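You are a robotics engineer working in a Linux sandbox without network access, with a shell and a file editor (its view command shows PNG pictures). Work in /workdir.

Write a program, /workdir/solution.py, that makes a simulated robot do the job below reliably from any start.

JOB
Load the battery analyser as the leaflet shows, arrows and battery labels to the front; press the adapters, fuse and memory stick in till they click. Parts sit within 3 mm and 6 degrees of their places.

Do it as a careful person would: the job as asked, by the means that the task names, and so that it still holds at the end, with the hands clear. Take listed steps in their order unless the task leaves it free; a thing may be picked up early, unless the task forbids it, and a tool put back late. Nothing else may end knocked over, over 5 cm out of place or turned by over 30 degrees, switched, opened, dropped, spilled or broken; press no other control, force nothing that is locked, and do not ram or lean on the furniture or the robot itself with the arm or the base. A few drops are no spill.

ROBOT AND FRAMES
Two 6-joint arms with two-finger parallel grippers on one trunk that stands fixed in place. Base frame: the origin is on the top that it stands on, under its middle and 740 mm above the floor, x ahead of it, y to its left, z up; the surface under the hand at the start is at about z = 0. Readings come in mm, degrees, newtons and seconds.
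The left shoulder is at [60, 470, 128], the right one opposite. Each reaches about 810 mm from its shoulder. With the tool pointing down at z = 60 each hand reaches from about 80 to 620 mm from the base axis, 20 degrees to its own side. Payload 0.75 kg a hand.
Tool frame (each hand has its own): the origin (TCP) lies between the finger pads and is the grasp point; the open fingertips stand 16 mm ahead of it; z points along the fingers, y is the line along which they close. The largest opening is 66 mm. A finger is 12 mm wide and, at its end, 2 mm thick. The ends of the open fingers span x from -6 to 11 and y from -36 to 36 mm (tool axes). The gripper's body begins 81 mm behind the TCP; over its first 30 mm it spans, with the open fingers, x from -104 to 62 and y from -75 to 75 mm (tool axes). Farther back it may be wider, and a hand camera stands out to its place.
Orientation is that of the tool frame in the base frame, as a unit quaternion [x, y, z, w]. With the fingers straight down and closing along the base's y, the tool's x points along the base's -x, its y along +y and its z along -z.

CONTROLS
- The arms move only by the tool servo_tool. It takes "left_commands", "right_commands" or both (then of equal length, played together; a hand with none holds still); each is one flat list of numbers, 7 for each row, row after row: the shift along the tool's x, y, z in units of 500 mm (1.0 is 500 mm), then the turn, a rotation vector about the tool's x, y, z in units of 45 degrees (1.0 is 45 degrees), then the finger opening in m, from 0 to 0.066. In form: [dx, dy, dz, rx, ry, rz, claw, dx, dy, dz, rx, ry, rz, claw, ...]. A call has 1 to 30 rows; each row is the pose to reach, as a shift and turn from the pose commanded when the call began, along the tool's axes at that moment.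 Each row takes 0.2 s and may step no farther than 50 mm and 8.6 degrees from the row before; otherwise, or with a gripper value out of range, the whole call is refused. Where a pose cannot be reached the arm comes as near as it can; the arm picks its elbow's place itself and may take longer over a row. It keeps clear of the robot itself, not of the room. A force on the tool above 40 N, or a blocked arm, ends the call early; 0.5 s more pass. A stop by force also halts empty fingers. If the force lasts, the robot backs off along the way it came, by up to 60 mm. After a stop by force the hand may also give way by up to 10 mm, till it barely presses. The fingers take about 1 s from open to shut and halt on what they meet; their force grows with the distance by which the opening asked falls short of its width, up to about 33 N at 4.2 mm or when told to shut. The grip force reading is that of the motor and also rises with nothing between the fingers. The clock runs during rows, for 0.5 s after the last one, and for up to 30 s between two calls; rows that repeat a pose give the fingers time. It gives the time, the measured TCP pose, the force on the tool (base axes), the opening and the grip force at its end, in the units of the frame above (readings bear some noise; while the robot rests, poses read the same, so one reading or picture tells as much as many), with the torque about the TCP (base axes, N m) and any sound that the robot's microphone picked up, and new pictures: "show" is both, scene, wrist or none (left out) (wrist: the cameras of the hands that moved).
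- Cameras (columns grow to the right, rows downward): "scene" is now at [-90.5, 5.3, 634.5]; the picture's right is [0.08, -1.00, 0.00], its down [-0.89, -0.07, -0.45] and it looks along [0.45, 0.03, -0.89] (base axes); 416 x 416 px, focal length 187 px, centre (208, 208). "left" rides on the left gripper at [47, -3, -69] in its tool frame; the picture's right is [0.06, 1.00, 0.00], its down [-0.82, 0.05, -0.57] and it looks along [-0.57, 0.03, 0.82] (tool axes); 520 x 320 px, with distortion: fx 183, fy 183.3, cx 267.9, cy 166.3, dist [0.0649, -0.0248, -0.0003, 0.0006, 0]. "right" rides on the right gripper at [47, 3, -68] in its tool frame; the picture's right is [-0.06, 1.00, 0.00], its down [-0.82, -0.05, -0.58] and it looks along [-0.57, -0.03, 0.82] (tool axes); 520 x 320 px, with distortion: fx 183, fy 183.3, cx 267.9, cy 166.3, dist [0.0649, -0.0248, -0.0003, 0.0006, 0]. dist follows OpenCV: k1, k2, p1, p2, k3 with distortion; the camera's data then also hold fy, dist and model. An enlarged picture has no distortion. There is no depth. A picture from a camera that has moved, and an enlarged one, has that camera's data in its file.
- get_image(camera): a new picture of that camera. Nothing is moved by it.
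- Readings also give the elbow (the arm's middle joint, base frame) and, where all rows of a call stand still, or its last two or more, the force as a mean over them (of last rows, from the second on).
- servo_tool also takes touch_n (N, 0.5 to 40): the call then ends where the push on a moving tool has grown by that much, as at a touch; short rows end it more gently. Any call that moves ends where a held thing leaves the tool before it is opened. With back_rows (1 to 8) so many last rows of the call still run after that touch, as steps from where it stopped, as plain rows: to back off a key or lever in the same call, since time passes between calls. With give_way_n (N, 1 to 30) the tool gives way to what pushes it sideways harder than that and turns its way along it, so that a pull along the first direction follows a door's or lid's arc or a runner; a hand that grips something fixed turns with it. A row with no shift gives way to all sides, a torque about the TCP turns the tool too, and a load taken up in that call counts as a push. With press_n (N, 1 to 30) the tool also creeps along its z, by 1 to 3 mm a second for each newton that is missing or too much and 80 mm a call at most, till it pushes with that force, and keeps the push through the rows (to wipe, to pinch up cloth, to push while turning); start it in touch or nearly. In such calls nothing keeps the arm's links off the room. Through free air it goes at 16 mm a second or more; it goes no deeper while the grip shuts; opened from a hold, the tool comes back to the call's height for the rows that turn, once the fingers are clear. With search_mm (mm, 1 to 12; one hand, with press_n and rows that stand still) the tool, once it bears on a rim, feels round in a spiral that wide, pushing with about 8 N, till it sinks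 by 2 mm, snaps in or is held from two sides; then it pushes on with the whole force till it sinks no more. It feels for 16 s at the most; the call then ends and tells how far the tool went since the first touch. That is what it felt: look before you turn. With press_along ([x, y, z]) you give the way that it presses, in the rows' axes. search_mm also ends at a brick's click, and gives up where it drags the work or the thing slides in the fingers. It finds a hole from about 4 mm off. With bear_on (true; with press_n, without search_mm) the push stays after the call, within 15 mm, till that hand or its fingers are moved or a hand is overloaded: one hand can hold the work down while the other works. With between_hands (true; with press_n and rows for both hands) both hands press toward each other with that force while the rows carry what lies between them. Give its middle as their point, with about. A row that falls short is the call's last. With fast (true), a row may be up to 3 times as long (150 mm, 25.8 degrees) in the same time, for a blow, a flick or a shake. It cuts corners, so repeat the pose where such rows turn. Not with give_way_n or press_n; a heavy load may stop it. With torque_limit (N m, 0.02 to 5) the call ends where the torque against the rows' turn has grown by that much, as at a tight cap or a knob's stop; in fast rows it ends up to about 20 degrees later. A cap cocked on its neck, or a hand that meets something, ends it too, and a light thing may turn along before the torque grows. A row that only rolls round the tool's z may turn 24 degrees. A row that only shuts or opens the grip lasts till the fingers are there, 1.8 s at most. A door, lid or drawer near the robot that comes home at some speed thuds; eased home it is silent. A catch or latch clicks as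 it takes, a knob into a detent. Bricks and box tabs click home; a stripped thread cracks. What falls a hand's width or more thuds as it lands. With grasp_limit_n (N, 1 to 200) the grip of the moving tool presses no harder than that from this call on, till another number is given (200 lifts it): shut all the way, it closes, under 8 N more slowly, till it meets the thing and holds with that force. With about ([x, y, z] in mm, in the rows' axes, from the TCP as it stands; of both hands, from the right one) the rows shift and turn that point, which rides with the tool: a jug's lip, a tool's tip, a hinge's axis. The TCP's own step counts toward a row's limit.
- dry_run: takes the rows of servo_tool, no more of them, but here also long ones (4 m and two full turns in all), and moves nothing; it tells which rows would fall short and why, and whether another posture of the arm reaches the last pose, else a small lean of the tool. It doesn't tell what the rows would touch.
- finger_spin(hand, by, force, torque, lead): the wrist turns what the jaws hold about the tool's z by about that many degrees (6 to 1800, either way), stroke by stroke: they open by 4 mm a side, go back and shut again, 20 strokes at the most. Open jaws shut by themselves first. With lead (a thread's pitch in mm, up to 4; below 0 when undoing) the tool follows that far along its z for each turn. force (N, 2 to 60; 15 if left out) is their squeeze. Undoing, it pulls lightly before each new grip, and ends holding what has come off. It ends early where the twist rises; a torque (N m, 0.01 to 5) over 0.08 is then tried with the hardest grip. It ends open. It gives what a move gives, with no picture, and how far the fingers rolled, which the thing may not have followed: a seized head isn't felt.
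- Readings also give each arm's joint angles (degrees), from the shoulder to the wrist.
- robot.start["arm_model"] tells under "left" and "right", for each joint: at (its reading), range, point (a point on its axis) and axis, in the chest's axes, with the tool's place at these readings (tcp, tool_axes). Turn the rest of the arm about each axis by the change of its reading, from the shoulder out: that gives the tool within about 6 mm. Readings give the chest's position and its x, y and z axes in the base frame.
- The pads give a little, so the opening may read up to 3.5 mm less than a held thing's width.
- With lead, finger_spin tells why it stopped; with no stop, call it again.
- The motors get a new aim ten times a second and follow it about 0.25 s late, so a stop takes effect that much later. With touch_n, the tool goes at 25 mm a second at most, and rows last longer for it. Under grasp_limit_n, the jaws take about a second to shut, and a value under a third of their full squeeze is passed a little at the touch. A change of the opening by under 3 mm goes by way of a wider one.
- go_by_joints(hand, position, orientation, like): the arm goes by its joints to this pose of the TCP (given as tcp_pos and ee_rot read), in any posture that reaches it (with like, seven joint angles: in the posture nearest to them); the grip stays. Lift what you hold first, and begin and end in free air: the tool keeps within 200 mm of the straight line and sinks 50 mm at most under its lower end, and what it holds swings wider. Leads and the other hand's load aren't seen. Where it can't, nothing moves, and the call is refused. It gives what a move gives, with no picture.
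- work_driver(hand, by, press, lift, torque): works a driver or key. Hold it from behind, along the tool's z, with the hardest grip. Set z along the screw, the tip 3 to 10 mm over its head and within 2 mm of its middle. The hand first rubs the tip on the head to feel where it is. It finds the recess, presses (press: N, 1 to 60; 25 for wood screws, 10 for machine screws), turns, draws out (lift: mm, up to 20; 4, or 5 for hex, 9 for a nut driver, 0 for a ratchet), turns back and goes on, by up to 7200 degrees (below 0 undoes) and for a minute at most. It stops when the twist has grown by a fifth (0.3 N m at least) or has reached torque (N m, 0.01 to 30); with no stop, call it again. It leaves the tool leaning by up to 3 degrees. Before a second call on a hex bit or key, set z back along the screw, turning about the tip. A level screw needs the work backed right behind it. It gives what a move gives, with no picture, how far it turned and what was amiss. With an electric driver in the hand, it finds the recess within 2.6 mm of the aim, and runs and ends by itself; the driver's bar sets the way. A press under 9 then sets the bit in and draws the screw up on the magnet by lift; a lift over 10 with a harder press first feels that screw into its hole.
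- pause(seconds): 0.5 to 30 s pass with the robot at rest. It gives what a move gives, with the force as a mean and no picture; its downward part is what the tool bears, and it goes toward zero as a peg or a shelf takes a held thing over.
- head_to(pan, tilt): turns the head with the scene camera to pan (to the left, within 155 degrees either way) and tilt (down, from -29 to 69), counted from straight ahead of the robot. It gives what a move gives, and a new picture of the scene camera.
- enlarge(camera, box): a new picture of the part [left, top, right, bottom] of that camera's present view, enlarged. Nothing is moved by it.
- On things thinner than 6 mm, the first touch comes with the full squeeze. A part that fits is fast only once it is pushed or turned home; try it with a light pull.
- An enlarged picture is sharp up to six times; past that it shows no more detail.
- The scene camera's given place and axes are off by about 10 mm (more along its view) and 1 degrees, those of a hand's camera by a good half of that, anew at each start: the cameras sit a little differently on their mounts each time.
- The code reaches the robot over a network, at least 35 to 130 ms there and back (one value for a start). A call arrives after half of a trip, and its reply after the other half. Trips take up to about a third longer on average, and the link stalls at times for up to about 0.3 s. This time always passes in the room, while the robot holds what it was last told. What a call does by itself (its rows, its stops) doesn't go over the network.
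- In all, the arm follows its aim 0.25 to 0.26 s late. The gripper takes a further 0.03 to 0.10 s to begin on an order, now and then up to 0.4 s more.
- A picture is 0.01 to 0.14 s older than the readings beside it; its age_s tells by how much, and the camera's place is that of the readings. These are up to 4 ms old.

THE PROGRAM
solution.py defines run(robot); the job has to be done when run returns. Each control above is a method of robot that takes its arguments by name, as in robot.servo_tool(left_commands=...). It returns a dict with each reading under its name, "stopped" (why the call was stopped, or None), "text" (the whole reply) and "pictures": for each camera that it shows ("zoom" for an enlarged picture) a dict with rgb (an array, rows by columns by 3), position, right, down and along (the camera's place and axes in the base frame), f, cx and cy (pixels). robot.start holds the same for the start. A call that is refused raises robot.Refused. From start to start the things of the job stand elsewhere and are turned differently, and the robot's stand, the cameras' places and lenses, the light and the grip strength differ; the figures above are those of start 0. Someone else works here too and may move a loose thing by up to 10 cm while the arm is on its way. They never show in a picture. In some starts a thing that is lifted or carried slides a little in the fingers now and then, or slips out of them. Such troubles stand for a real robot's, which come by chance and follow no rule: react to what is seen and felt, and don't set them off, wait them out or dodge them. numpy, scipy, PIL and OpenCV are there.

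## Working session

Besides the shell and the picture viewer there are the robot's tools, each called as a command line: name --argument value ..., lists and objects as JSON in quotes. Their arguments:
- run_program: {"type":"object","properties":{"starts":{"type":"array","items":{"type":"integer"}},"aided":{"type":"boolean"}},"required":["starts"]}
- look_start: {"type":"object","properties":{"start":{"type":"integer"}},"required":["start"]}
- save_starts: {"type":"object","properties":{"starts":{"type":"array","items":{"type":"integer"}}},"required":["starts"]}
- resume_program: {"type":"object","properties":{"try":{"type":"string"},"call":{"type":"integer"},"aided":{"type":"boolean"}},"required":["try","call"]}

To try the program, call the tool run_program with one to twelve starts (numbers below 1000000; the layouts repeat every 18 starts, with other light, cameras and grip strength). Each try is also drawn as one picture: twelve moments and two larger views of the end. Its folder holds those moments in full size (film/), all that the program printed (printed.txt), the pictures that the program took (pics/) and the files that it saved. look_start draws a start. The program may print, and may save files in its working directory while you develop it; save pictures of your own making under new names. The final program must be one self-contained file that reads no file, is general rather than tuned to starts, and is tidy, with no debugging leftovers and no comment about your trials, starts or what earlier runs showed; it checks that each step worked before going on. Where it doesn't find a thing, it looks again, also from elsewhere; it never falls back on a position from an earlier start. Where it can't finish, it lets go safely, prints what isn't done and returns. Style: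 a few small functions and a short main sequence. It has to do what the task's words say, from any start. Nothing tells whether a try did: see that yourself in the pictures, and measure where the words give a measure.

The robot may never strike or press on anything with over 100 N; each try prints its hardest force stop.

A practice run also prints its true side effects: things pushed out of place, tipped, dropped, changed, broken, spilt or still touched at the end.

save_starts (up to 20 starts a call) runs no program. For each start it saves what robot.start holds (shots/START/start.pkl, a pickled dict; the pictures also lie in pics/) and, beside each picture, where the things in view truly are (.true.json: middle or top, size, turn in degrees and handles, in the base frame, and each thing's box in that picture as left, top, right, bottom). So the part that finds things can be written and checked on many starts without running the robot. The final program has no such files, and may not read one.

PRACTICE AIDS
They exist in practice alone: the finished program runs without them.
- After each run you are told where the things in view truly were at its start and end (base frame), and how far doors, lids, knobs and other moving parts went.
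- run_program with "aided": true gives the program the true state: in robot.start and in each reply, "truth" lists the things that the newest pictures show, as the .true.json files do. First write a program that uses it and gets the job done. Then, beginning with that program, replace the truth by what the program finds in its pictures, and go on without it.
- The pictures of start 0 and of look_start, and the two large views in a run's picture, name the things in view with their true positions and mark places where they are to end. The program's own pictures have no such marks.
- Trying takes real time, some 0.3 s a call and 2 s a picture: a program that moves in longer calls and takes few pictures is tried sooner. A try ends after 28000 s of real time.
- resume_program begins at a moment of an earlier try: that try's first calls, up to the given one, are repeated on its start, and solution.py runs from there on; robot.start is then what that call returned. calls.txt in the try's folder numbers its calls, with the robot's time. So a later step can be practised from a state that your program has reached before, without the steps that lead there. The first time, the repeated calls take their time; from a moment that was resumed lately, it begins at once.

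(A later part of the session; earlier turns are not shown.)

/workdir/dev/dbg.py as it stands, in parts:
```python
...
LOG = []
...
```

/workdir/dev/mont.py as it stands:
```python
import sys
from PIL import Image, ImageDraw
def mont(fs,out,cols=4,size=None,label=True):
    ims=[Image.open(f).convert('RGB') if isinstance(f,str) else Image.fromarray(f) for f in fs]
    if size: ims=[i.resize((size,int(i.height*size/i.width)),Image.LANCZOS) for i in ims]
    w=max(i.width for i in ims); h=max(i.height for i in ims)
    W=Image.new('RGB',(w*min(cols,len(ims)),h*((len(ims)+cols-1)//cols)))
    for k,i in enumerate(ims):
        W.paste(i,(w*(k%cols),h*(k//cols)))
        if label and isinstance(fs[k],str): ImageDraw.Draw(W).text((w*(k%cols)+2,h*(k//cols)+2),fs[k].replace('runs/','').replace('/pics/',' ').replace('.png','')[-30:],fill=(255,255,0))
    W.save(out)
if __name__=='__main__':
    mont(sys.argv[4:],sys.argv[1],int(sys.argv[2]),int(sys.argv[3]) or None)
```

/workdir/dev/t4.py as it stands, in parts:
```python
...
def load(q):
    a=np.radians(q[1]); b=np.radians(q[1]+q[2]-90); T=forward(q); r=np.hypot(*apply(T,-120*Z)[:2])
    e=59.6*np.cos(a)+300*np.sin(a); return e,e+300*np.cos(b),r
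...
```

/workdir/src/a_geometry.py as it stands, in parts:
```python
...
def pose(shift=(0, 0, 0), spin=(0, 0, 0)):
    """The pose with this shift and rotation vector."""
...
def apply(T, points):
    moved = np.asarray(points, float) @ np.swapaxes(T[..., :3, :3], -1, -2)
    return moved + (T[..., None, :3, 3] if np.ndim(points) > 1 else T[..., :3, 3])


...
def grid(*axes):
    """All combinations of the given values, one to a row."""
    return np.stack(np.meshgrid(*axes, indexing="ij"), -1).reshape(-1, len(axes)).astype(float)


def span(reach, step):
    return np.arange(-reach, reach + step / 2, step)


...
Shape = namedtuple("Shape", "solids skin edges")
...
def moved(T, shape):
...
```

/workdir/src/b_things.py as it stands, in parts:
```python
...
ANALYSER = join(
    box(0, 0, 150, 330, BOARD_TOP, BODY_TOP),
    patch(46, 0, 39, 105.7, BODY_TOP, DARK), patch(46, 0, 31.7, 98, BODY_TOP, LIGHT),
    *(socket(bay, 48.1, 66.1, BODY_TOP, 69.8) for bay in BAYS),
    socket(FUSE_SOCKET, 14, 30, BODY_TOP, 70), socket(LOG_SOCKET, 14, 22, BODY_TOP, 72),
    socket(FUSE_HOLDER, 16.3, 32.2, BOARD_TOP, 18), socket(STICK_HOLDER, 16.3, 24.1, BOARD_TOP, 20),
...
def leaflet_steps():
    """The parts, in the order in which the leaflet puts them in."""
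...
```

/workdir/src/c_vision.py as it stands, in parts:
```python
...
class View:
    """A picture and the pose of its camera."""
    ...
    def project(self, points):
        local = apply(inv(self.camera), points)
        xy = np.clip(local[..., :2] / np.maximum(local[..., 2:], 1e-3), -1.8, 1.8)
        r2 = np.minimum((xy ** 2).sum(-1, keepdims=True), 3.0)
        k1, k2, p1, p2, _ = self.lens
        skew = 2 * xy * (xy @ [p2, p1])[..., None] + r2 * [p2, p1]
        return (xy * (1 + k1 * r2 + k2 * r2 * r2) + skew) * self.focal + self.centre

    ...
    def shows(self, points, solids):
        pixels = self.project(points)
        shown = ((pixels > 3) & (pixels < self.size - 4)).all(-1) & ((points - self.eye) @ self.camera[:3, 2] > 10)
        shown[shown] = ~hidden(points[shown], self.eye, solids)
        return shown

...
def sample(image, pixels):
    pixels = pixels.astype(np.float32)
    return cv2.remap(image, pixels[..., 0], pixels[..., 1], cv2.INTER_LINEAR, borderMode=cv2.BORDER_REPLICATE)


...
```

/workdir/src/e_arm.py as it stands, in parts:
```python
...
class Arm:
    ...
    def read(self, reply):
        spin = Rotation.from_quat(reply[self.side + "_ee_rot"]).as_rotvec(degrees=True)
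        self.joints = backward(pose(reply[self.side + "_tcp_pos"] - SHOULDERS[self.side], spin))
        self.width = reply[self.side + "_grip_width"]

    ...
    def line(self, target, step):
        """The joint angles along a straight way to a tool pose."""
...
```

run_program --starts '[0,1,2,3,4,5,6,7,8]' --aided true

```text
start 0: the program ran to its end; ended at 9 s after 15 calls; force stops 0; side effects: none; picture: runs/011_start0/film.png
truly, at the start (base frame, mm): white battery middle [317.0, -234.0, 36.0], turned -90.0 degrees; black battery middle [242.0, -319.0, 41.0], turned -90.0 degrees; green battery middle [317.0, -319.0, 35.0], turned -90.0 degrees; orange battery middle [242.0, -234.0, 39.0], turned -90.0 degrees; blue adapter middle [86.0, 76.0, 14.0], turned 77.0 degrees; red adapter middle [247.0, 254.0, 22.0], turned -40.0 degrees; yellow adapter middle [194.0, 357.0, 22.0], turned -142.0 degrees; grey adapter middle [310.0, 425.0, 14.0], turned -169.0 degrees; memory stick middle [392.0, -234.0, 34.0], turned -90.0 degrees; blade fuse middle [464.0, -331.0, 5.0], turned -92.0 degrees; battery analyser middle [317.0, 1.0, 40.0], turned -90.0 degrees; analyser board middle [317.0, 1.0, 12.0], turned -90.0 degrees; analyser leaflet middle [556.0, 27.0, 133.0], turned -92.0 degrees
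truly, at the end (base frame, mm): white battery middle [317.0, -234.0, 36.0], turned -90.0 degrees; black battery middle [242.0, -319.0, 41.0], turned -90.0 degrees; green battery middle [317.0, -319.0, 35.0], turned -90.0 degrees; orange battery middle [242.0, -234.0, 39.0], turned -90.0 degrees; blue adapter middle [86.0, 76.0, 14.0], turned 77.0 degrees; red adapter middle [247.0, 254.0, 22.0], turned -40.0 degrees; yellow adapter middle [194.0, 357.0, 22.0], turned -142.0 degrees; grey adapter middle [310.0, 425.0, 14.0], turned -169.0 degrees; memory stick middle [392.0, -234.0, 34.0], turned -90.0 degrees; blade fuse middle [464.0, -331.0, 5.0], turned -92.0 degrees
#6 analyser [np.float64(0.9), np.float64(0.63)] [-297.42    4.7     0.  ]

start 1: the program ran to its end; ended at 11 s after 15 calls; force stops 0; side effects: none; picture: runs/011_start1/film.png
truly, at the start (base frame, mm): white battery middle [267.0, -184.0, 36.0], turned -90.0 degrees; black battery middle [192.0, -269.0, 41.0], turned -90.0 degrees; green battery middle [267.0, -269.0, 35.0], turned -90.0 degrees; orange battery middle [192.0, -184.0, 39.0], turned -90.0 degrees; blue adapter middle [288.0, 361.0, 22.0], turned 33.0 degrees; red adapter middle [18.0, 270.0, 14.0], turned -68.0 degrees; yellow adapter middle [240.0, 476.0, 14.0], turned 154.0 degrees; grey adapter middle [392.0, 393.0, 21.0], turned 34.0 degrees; memory stick middle [342.0, -184.0, 34.0], turned -90.0 degrees; blade fuse middle [423.0, -340.0, 14.0], turned -161.0 degrees; battery analyser middle [267.0, 51.0, 40.0], turned -90.0 degrees; analyser leaflet middle [522.0, 32.0, 133.0], turned -92.0 degrees; analyser board middle [267.0, 51.0, 12.0], turned -90.0 degrees
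truly, at the end (base frame, mm): white battery middle [267.0, -184.0, 36.0], turned -90.0 degrees; black battery middle [192.0, -269.0, 41.0], turned -90.0 degrees; green battery middle [267.0, -269.0, 35.0], turned -90.0 degrees; orange battery middle [192.0, -184.0, 39.0], turned -90.0 degrees; blue adapter middle [288.0, 361.0, 22.0], turned 33.0 degrees; red adapter middle [18.0, 270.0, 14.0], turned -68.0 degrees; yellow adapter middle [240.0, 476.0, 14.0], turned 154.0 degrees; grey adapter middle [392.0, 393.0, 21.0], turned 34.0 degrees; memory stick middle [342.0, -184.0, 34.0], turned -90.0 degrees; blade fuse middle [423.0, -340.0, 14.0], turned -161.0 degrees; battery analyser middle [267.0, 51.0, 40.0], turned -90.0 degrees
#6 analyser [np.float64(0.91), np.float64(0.67)] [-273.33  -49.37    0.  ]

start 2: the program ran to its end; ended at 7 s after 19 calls; force stops 0; side effects: none; picture: runs/011_start2/film.png
truly, at the start (base frame, mm): white battery middle [367.0, -184.0, 36.0], turned -90.0 degrees; black battery middle [292.0, -269.0, 41.0], turned -90.0 degrees; green battery middle [367.0, -269.0, 35.0], turned -90.0 degrees; orange battery middle [292.0, -184.0, 39.0], turned -90.0 degrees; blue adapter middle [196.0, 458.0, 14.0], turned 136.0 degrees; red adapter middle [362.0, 340.0, 22.0], turned 120.0 degrees; yellow adapter middle [422.0, 490.0, 14.0], turned -173.0 degrees; grey adapter middle [220.0, 218.0, 18.0], turned -147.0 degrees; memory stick middle [442.0, -184.0, 34.0], turned -90.0 degrees; blade fuse middle [160.0, -18.0, 14.0], turned 135.0 degrees; battery analyser middle [367.0, 51.0, 40.0], turned -90.0 degrees; analyser board middle [367.0, 51.0, 12.0], turned -90.0 degrees; analyser leaflet middle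 [612.0, 33.0, 133.0], turned -89.0 degrees
truly, at the end (base frame, mm): white battery middle [367.0, -184.0, 36.0], turned -90.0 degrees; black battery middle [292.0, -269.0, 41.0], turned -90.0 degrees; green battery middle [367.0, -269.0, 35.0], turned -90.0 degrees; orange battery middle [292.0, -184.0, 39.0], turned -90.0 degrees; blue adapter middle [196.0, 458.0, 14.0], turned 136.0 degrees; red adapter middle [362.0, 340.0, 22.0], turned 120.0 degrees; yellow adapter middle [422.0, 490.0, 14.0], turned -173.0 degrees; grey adapter middle [220.0, 218.0, 18.0], turned -147.0 degrees; memory stick middle [442.0, -184.0, 34.0], turned -90.0 degrees; blade fuse middle [160.0, -18.0, 14.0], turned 135.0 degrees; battery analyser middle [367.0, 51.0, 40.0], turned -90.0 degrees
#6 analyser [np.float64(0.88), np.float64(0.63)] [-365.97  -48.94    0.  ]

start 3: the program ran to its end; ended at 11 s after 15 calls; force stops 0; side effects: none; picture: runs/011_start3/film.png
truly, at the start (base frame, mm): white battery middle [317.0, -234.0, 36.0], turned -90.0 degrees; black battery middle [242.0, -319.0, 41.0], turned -90.0 degrees; green battery middle [317.0, -319.0, 35.0], turned -90.0 degrees; orange battery middle [242.0, -234.0, 39.0], turned -90.0 degrees; blue adapter middle [329.0, 328.0, 22.0], turned -109.0 degrees; red adapter middle [130.0, 275.0, 14.0], turned 153.0 degrees; yellow adapter middle [112.0, 159.0, 14.0], turned 98.0 degrees; grey adapter middle [428.0, 336.0, 22.0], turned 161.0 degrees; memory stick middle [392.0, -234.0, 34.0], turned -90.0 degrees; blade fuse middle [141.0, -181.0, 14.0], turned -141.0 degrees; battery analyser middle [317.0, 1.0, 40.0], turned -90.0 degrees; analyser board middle [317.0, 1.0, 12.0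], turned -90.0 degrees; analyser leaflet middle [560.0, -2.0, 133.0], turned -88.0 degrees
truly, at the end (base frame, mm): white battery middle [317.0, -234.0, 36.0], turned -90.0 degrees; black battery middle [242.0, -319.0, 41.0], turned -90.0 degrees; green battery middle [317.0, -319.0, 35.0], turned -90.0 degrees; orange battery middle [242.0, -234.0, 39.0], turned -90.0 degrees; blue adapter middle [329.0, 328.0, 22.0], turned -109.0 degrees; red adapter middle [130.0, 275.0, 14.0], turned 153.0 degrees; yellow adapter middle [112.0, 159.0, 14.0], turned 98.0 degrees; grey adapter middle [428.0, 336.0, 22.0], turned 161.0 degrees; memory stick middle [392.0, -234.0, 34.0], turned -90.0 degrees; blade fuse middle [141.0, -181.0, 14.0], turned -141.0 degrees
#6 analyser [np.float64(0.91), np.float64(0.66)] [-302.22   -8.23    0.  ]

start 4: the program ran to its end; ended at 9 s after 15 calls; force stops 0; side effects: none; picture: runs/011_start4/film.png
truly, at the start (base frame, mm): white battery middle [217.0, -234.0, 36.0], turned -90.0 degrees; black battery middle [142.0, -319.0, 41.0], turned -90.0 degrees; green battery middle [217.0, -319.0, 35.0], turned -90.0 degrees; orange battery middle [142.0, -234.0, 39.0], turned -90.0 degrees; blue adapter middle [351.0, 323.0, 20.0], turned -66.0 degrees; red adapter middle [207.0, 387.0, 19.0], turned -8.0 degrees; yellow adapter middle [151.0, 264.0, 22.0], turned -46.0 degrees; grey adapter middle [88.0, 162.0, 20.0], turned 65.0 degrees; memory stick middle [292.0, -234.0, 34.0], turned -90.0 degrees; blade fuse middle [80.0, -256.0, 5.0], turned 79.0 degrees; analyser leaflet middle [469.0, -33.0, 133.0], turned -88.0 degrees; battery analyser middle [217.0, 1.0, 40.0], turned -90.0 degrees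; analyser board middle [217.0, 1.0, 12.0], turned -90.0 degrees
truly, at the end (base frame, mm): white battery middle [217.0, -234.0, 36.0], turned -90.0 degrees; black battery middle [142.0, -319.0, 41.0], turned -90.0 degrees; green battery middle [217.0, -319.0, 35.0], turned -90.0 degrees; orange battery middle [142.0, -234.0, 39.0], turned -90.0 degrees; blue adapter middle [351.0, 323.0, 20.0], turned -66.0 degrees; red adapter middle [207.0, 387.0, 19.0], turned -8.0 degrees; yellow adapter middle [151.0, 264.0, 22.0], turned -46.0 degrees; grey adapter middle [88.0, 162.0, 20.0], turned 65.0 degrees; memory stick middle [292.0, -234.0, 34.0], turned -90.0 degrees; blade fuse middle [80.0, -256.0, 5.0], turned 79.0 degrees
#6 analyser [np.float64(0.88), np.float64(0.63)] [-223.23    5.39    0.  ]

start 5: the program ran to its end; ended at 9 s after 19 calls; force stops 0; side effects: none; picture: runs/011_start5/film.png
truly, at the start (base frame, mm): white battery middle [317.0, -234.0, 36.0], turned -90.0 degrees; black battery middle [242.0, -319.0, 41.0], turned -90.0 degrees; green battery middle [317.0, -319.0, 35.0], turned -90.0 degrees; orange battery middle [242.0, -234.0, 39.0], turned -90.0 degrees; blue adapter middle [377.0, 391.0, 19.0], turned 132.0 degrees; red adapter middle [208.0, 130.0, 22.0], turned -93.0 degrees; yellow adapter middle [262.0, 325.0, 22.0], turned -139.0 degrees; grey adapter middle [289.0, 412.0, 14.0], turned 45.0 degrees; memory stick middle [392.0, -234.0, 34.0], turned -90.0 degrees; blade fuse middle [282.0, -445.0, 14.0], turned 124.0 degrees; battery analyser middle [317.0, 1.0, 40.0], turned -90.0 degrees; analyser board middle [317.0, 1.0, 12.0], turned -90.0 degrees; analyser leaflet middle [573.0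, 25.0, 133.0], turned -91.0 degrees
truly, at the end (base frame, mm): white battery middle [317.0, -234.0, 36.0], turned -90.0 degrees; black battery middle [242.0, -319.0, 41.0], turned -90.0 degrees; green battery middle [317.0, -319.0, 35.0], turned -90.0 degrees; orange battery middle [242.0, -234.0, 39.0], turned -90.0 degrees; blue adapter middle [377.0, 391.0, 19.0], turned 132.0 degrees; red adapter middle [208.0, 130.0, 22.0], turned -93.0 degrees; yellow adapter middle [262.0, 325.0, 22.0], turned -139.0 degrees; grey adapter middle [289.0, 412.0, 14.0], turned 45.0 degrees; memory stick middle [392.0, -234.0, 34.0], turned -90.0 degrees; blade fuse middle [282.0, -445.0, 14.0], turned 124.0 degrees
#6 analyser [np.float64(0.93), np.float64(0.62)] [-326.86   12.58    0.  ]

start 6: the program ran to its end; ended at 10 s after 15 calls; force stops 0; side effects: none; picture: runs/011_start6/film.png
truly, at the start (base frame, mm): white battery middle [317.0, -184.0, 36.0], turned -90.0 degrees; black battery middle [242.0, -269.0, 41.0], turned -90.0 degrees; green battery middle [317.0, -269.0, 35.0], turned -90.0 degrees; orange battery middle [242.0, -184.0, 39.0], turned -90.0 degrees; blue adapter middle [357.0, 281.0, 22.0], turned -90.0 degrees; red adapter middle [122.0, 194.0, 14.0], turned -117.0 degrees; yellow adapter middle [436.0, 369.0, 22.0], turned 119.0 degrees; grey adapter middle [273.0, 472.0, 14.0], turned -134.0 degrees; memory stick middle [392.0, -184.0, 34.0], turned -90.0 degrees; blade fuse middle [267.0, -365.0, 14.0], turned 123.0 degrees; battery analyser middle [317.0, 51.0, 40.0], turned -90.0 degrees; analyser board middle [317.0, 51.0, 12.0], turned -90.0 degrees; analyser leaflet middle [568.0, 34.0, 133.0],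 turned -87.0 degrees
truly, at the end (base frame, mm): white battery middle [317.0, -184.0, 36.0], turned -90.0 degrees; black battery middle [242.0, -269.0, 41.0], turned -90.0 degrees; green battery middle [317.0, -269.0, 35.0], turned -90.0 degrees; orange battery middle [242.0, -184.0, 39.0], turned -90.0 degrees; blue adapter middle [357.0, 281.0, 22.0], turned -90.0 degrees; red adapter middle [122.0, 194.0, 14.0], turned -117.0 degrees; yellow adapter middle [436.0, 369.0, 22.0], turned 119.0 degrees; grey adapter middle [273.0, 472.0, 14.0], turned -134.0 degrees; memory stick middle [392.0, -184.0, 34.0], turned -90.0 degrees; blade fuse middle [267.0, -365.0, 14.0], turned 123.0 degrees; battery analyser middle [317.0, 51.0, 40.0], turned -90.0 degrees
#6 analyser [np.float64(0.9), np.float64(0.66)] [-324.44  -52.03    0.  ]

start 7: the program ran to its end; ended at 10 s after 19 calls; force stops 0; side effects: none; picture: runs/011_start7/film.png
truly, at the start (base frame, mm): white battery middle [317.0, -234.0, 36.0], turned -90.0 degrees; black battery middle [242.0, -319.0, 41.0], turned -90.0 degrees; green battery middle [317.0, -319.0, 35.0], turned -90.0 degrees; orange battery middle [242.0, -234.0, 39.0], turned -90.0 degrees; blue adapter middle [178.0, 203.0, 19.0], turned 156.0 degrees; red adapter middle [425.0, 381.0, 20.0], turned -118.0 degrees; yellow adapter middle [172.0, 335.0, 19.0], turned -27.0 degrees; grey adapter middle [296.0, 283.0, 22.0], turned 76.0 degrees; memory stick middle [392.0, -234.0, 34.0], turned -90.0 degrees; blade fuse middle [487.0, -310.0, 14.0], turned -99.0 degrees; battery analyser middle [317.0, 1.0, 40.0], turned -90.0 degrees; analyser board middle [317.0, 1.0, 12.0], turned -90.0 degrees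; analyser leaflet middle [569.0, 1.0, 133.0], turned -89.0 degrees
truly, at the end (base frame, mm): white battery middle [317.0, -234.0, 36.0], turned -90.0 degrees; black battery middle [242.0, -319.0, 41.0], turned -90.0 degrees; green battery middle [317.0, -319.0, 35.0], turned -90.0 degrees; orange battery middle [242.0, -234.0, 39.0], turned -90.0 degrees; blue adapter middle [178.0, 203.0, 19.0], turned 156.0 degrees; red adapter middle [425.0, 381.0, 20.0], turned -118.0 degrees; yellow adapter middle [172.0, 335.0, 19.0], turned -27.0 degrees; grey adapter middle [296.0, 283.0, 22.0], turned 76.0 degrees; memory stick middle [392.0, -234.0, 34.0], turned -90.0 degrees; blade fuse middle [487.0, -310.0, 14.0], turned -99.0 degrees
#6 analyser [np.float64(0.93), np.float64(0.64)] [-324.51   -0.66    0.  ]

start 8: the program ran to its end; ended at 11 s after 19 calls; force stops 0; side effects: none; picture: runs/011_start8/film.png
truly, at the start (base frame, mm): white battery middle [317.0, -184.0, 36.0], turned -90.0 degrees; black battery middle [242.0, -269.0, 41.0], turned -90.0 degrees; green battery middle [317.0, -269.0, 35.0], turned -90.0 degrees; orange battery middle [242.0, -184.0, 39.0], turned -90.0 degrees; blue adapter middle [181.0, 203.0, 19.0], turned -85.0 degrees; red adapter middle [313.0, 295.0, 22.0], turned -104.0 degrees; yellow adapter middle [170.0, 278.0, 18.0], turned 158.0 degrees; grey adapter middle [389.0, 415.0, 22.0], turned -136.0 degrees; memory stick middle [392.0, -184.0, 34.0], turned -90.0 degrees; blade fuse middle [425.0, -204.0, 22.0], turned 167.0 degrees; battery analyser middle [317.0, 51.0, 40.0], turned -90.0 degrees; analyser board middle [317.0, 51.0, 12.0], turned -90.0 degrees; analyser leaflet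 middle [557.0, 51.0, 133.0], turned -90.0 degrees
truly, at the end (base frame, mm): white battery middle [317.0, -184.0, 36.0], turned -90.0 degrees; black battery middle [242.0, -269.0, 41.0], turned -90.0 degrees; green battery middle [317.0, -269.0, 35.0], turned -90.0 degrees; orange battery middle [242.0, -184.0, 39.0], turned -90.0 degrees; blue adapter middle [181.0, 203.0, 19.0], turned -85.0 degrees; red adapter middle [313.0, 295.0, 22.0], turned -104.0 degrees; yellow adapter middle [170.0, 278.0, 18.0], turned 158.0 degrees; grey adapter middle [389.0, 415.0, 22.0], turned -136.0 degrees; memory stick middle [392.0, -184.0, 34.0], turned -90.0 degrees; blade fuse middle [425.0, -204.0, 22.0], turned 167.0 degrees; battery analyser middle [317.0, 51.0, 40.0], turned -90.0 degrees
#6 analyser [np.float64(0.91), np.float64(0.63)] [-327.95  -42.89    0.  ]
```

```bash
cd /workdir && cat > dev/surv.py <<'EOF'
def load_survey(run):
    D=pickle.load(open(run+'/survey.pkl','rb')); tiles=[(b,p) for b,p in zip(D['boxes'],D['pics']) if b[2]-b[0]==104]
    rows=sorted({b[1] for b,p in tiles}); whole=np.vstack([np.hstack([p['rgb'] for b,p in tiles if b[1]==r]) for r in rows])
    D['view']=View({**tiles[0][1],'rgb':whole},D['cam']); D['rgb']=whole
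    return D
EOF
cat > /tmp/a.py <<'EOF'
exec(open('/workdir/dev/lib.py').read()); exec(open('/workdir/dev/surv.py').read())
ims=[]
for s in (0,2,4,5):
    D=load_survey(f'runs/011_start{s}'); print(D['rgb'].shape,D['errs']); ims.append(cv2.resize(D['rgb'],None,fx=.55,fy=.55,interpolation=cv2.INTER_AREA))
H=max(i.shape[0] for i in ims); ims=[np.pad(i,((0,H-i.shape[0]),(0,0),(0,0))) for i in ims]
cv2.imwrite('view/a.png',np.vstack([np.hstack(ims[:2]),np.hstack(ims[2:])])[:,:,::-1])
ims=[cv2.resize(load_survey(f'runs/011_start{s}')['pics'][-1]['rgb'],(416,416))[60:330] for s in range(9)]
cv2.imwrite('view/b.png',np.vstack([np.hstack(ims[i:i+3]) for i in (0,3,6)])[:,:,::-1])
EOF
python3 /tmp/a.py
```

```text
(832, 1664, 3) [array([271.6, -50.5, 148.4]), array([270.1,  50.9, 149. ])]
(1248, 1664, 3) [array([271.1, -52.1, 147.9]), array([270.6,  50.7, 149.6])]
(832, 1664, 3) [array([270. , -51.5, 150.2]), array([269.9,  49.5, 150.7])]
(1248, 1664, 3) [array([269.6, -51.1, 149.8]), array([267.7,  53.1, 150.3])]
```

View /workdir/view/a.png

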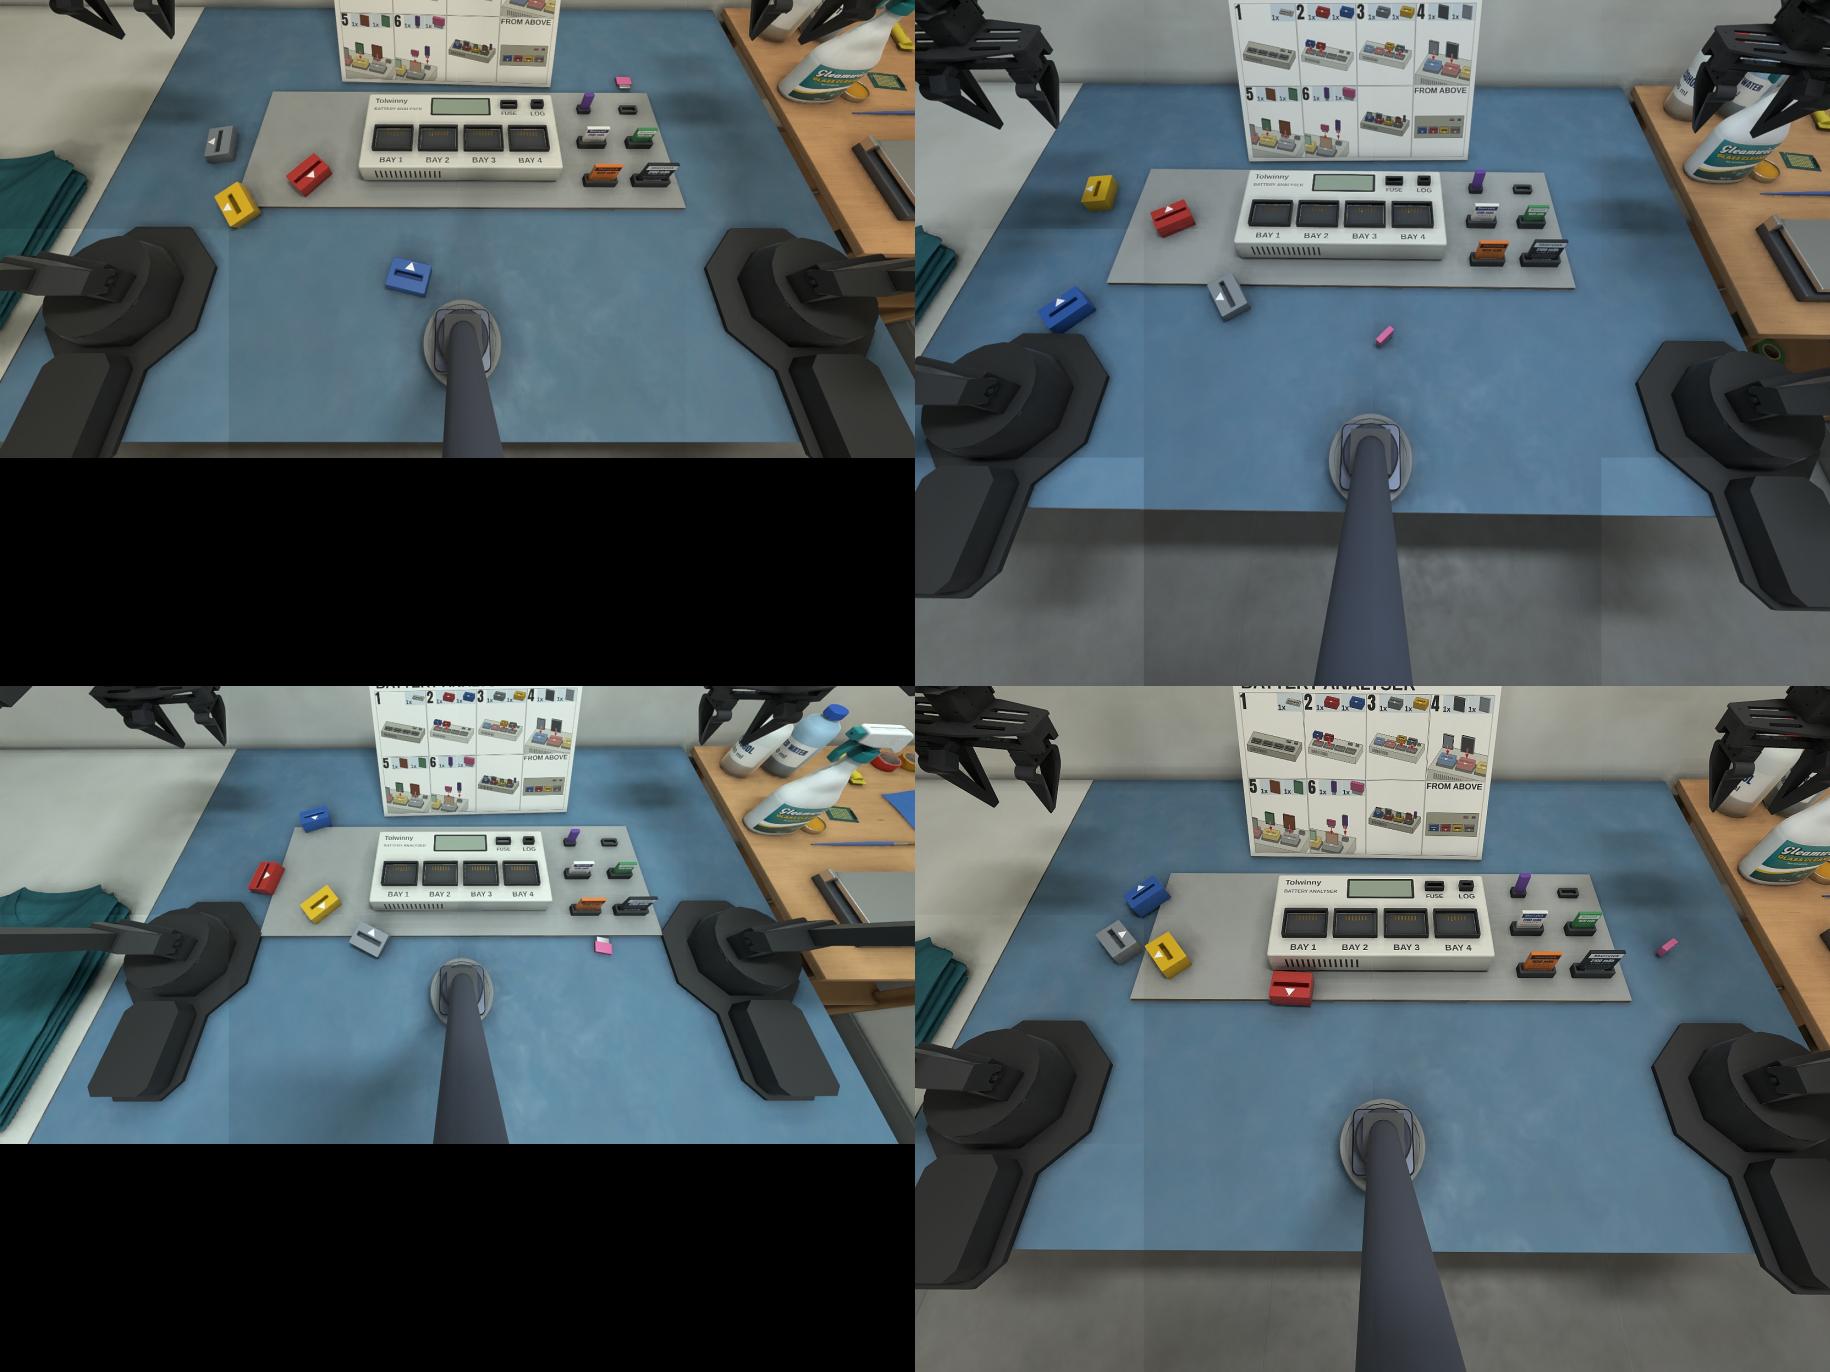

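View /workdir/view/b.png

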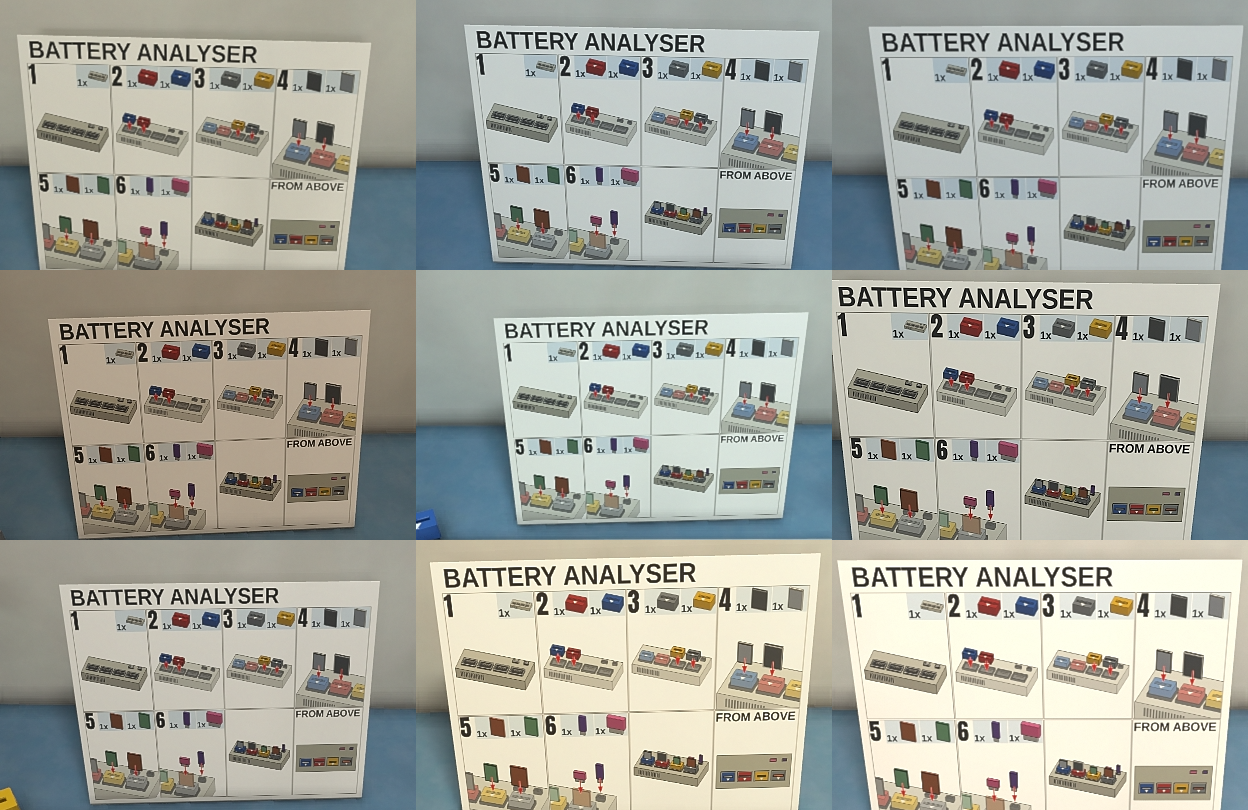

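```bash
cd /workdir && cat > dev/surv.py <<'EOF'
def load_survey(run):
    D=pickle.load(open(run+'/survey.pkl','rb')); tiles=[(b,p) for b,p in zip(D['boxes'],D['pics']) if b[2]-b[0]==104]
    ov=cv2.imread(sorted(glob.glob(run+'/pics/*_scene.png'))[-1])[:,:,::-1].astype(np.float32)
    def lev(b,p): return p['rgb']*(ov[b[1]:b[3],b[0]:b[2]].mean()/p['rgb'].mean())
    rows=sorted({b[1] for b,p in tiles}); whole=np.vstack([np.hstack([lev(b,p) for b,p in tiles if b[1]==r]) for r in rows])
    D['view']=View({**tiles[0][1],'rgb':whole},D['cam']); D['rgb']=whole; D['pic']={**tiles[0][1],'rgb':whole}
    return D
def truth_pose(D,part):
    t=D['truth'][part.name]; a=D['truth']['battery analyser']['centre']
    return pose(np.array(t['centre'])-[a[0],a[1],0],Z*(t['yaw']+90))@inv(part.middle)
EOF
ls runs/011_start0/pics | head -30
cat > /tmp/a.py <<'EOF'
exec(open('/workdir/dev/lib.py').read()); exec(open('/workdir/dev/surv.py').read())
parts=leaflet_steps(); out={p.name:[] for p in parts}; out['board']=[]; out['mat']=[]
def col(v,P): return np.median(sample(v.image,v.project(P)[None])[0],0)
for s in range(9):
    D=load_survey(f'runs/011_start{s}'); v=D['view']
    w=col(v,grid(span(60,10),span(160,10),(60,))[np.abs(grid(span(60,10),span(160,10),(60,))[:,0]+60)<1]); print(s,w)
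    out['board'].append(col(v,grid((-100,),span(200,10),(8,)))/w); out['mat'].append(col(v,grid((-150,),span(200,10),(0,)))/w)
    for p in parts:
        T=truth_pose(D,p); sk=moved(T,p.shape).skin; c=(T@p.middle)[:3,3]
        ok=((v.eye-sk[:,:3])*sk[:,3:]).sum(1)>0; P=c+(sk[ok,:3]-c)*.85; P=P[v.shows(sk[ok,:3],np.concatenate([ANALYSER.solids,moved(T,p.shape).solids]))]
        out[p.name].append(col(v,P)/w)
for k,a in out.items():
    a=np.array(a)*200; L=np.log(a+15); ch=L-L.mean(1,keepdims=True); print(k,np.median(a,0).round(),'chroma sd',ch.std(0),'bright',L.mean(1)-np.median(L.mean(1)))
EOF
python3 /tmp/a.py
```

```text
000_left.json
000_left.png
000_right.json
000_right.png
000_scene.json
000_scene.png
004_scene.json
004_scene.png
005_zoom.json
005_zoom.png
006_zoom.json
006_zoom.png
007_zoom.json
007_zoom.png
008_zoom.json
008_zoom.png
009_zoom.json
009_zoom.png
010_zoom.json
010_zoom.png
011_zoom.json
011_zoom.png
012_zoom.json
012_zoom.png
013_zoom.json
013_zoom.png
014_zoom.json
014_zoom.png
015_zoom.json
015_zoom.png
0 [202.31 200.85 183.52]
1 [197.62 207.68 205.01]
2 [193.96 203.2  199.78]
3 [186.13 171.56 149.61]
4 [217.2  230.28 221.45]
5 [205.58 206.34 192.95]
6 [207.9  205.39 191.72]
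7 [249.67 243.63 218.11]
8 [252.77 252.28 230.69]
blue adapter [ 47.  76. 142.] chroma sd [0.05 0.01 0.04] bright [ 0.31  0.07 -0.01 -0.01 -0.07 -0.09  0.    0.24  0.27]
red adapter [162.  53.  50.] chroma sd [0.02 0.01 0.02] bright [ 0.02  0.05 -0.07  0.   -0.19  0.05  0.11 -0.15 -0.05]
yellow adapter [194. 161.  40.] chroma sd [0.04 0.04 0.07] bright [-0.09 -0.09 -0.41  0.1   0.04  0.   -0.04  0.07  0.07]
grey adapter [113. 118. 125.] chroma sd [0.02 0.   0.01] bright [-0.17 -0.08  0.1  -0.25  0.14  0.   -0.06  0.01  0.05]
white battery [121. 120. 124.] chroma sd [0.02 0.01 0.02] bright [ 0.08 -0.03  0.   -0.03  0.03  0.   -0.02 -0.    0.07]
black battery [51. 53. 57.] chroma sd [0.02 0.01 0.01] bright [ 0.04  0.02 -0.02 -0.1   0.1  -0.17  0.   -0.03  0.01]
green battery [ 74. 121.  92.] chroma sd [0.03 0.03 0.01] bright [ 0.02  0.   -0.02 -0.07  0.03 -0.08 -0.03  0.    0.02]
orange battery [109.  61.  34.] chroma sd [0.02 0.01 0.03] bright [ 0.08  0.02 -0.05 -0.09  0.09  0.   -0.06 -0.06  0.02]
blade fuse [120.  76. 106.] chroma sd [0.07 0.03 0.05] bright [ 0.3  -0.23 -0.04 -0.35  0.41  0.02  0.   -0.09  0.11]
memory stick [ 71.  51. 103.] chroma sd [0.01 0.01 0.02] bright [ 0.02 -0.01  0.   -0.05  0.01 -0.01 -0.05  0.01  0.06]
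board [135. 137. 140.] chroma sd [0.01 0.   0.01] bright [ 0.01 -0.   -0.03 -0.01  0.02 -0.02  0.    0.02  0.01]
mat [ 89. 117. 144.] chroma sd [0.01 0.   0.01] bright [ 0.   -0.01 -0.01 -0.02  0.01 -0.01  0.    0.05  0.02]
```

```bash
cd /workdir && cat > /tmp/a.py <<'EOF'
exec(open('/workdir/dev/lib.py').read())
D=pickle.load(open('runs/008_start10/data.pkl','rb')); LOG=D['log']; ims=[]
def pic(n):
    P=LOG[n-1][2]['pictures']; return P.get('zoom') or list(P.values())[0]
for n,vs,shape,T0,T,q,others,pivot,sigma in D['fits']:
    shape=Shape(*shape)
    if n in (173,200,231,270,348,162,187,219,259,340) and len(shape.solids)<5:
        k,cam=vs[-1]; v=View(pic(k),cam); v.image=pic(k)['rgb'].astype(np.float32)
        yy,zz=np.meshgrid(np.arange(30,-30,-.2),np.arange(70,-2,-.2)); x=shape.skin[:,0].min()
        P=apply(T,np.stack([0*yy+x,yy,zz],-1).reshape(-1,3)); im=sample(v.image,v.project(P).reshape(*yy.shape,2)); im=(255*(im/255)**.7).astype('uint8')
        for z in range(0,70,10): cv2.line(im,(0,int((70-z)*5)),(12,int((70-z)*5)),(255,255,0))
        for y in range(-20,30,10): cv2.line(im,(int((30-y)*5),0),(int((30-y)*5),12),(255,255,0))
        ims.append(im)
ims=ims[1::2]+ims[::2]
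cv2.imwrite('view/a.png',np.vstack([np.hstack(ims[:5]),np.hstack(ims[5:])])[:,:,::-1])
EOF
python3 /tmp/a.py
```

```text
(no output)
```

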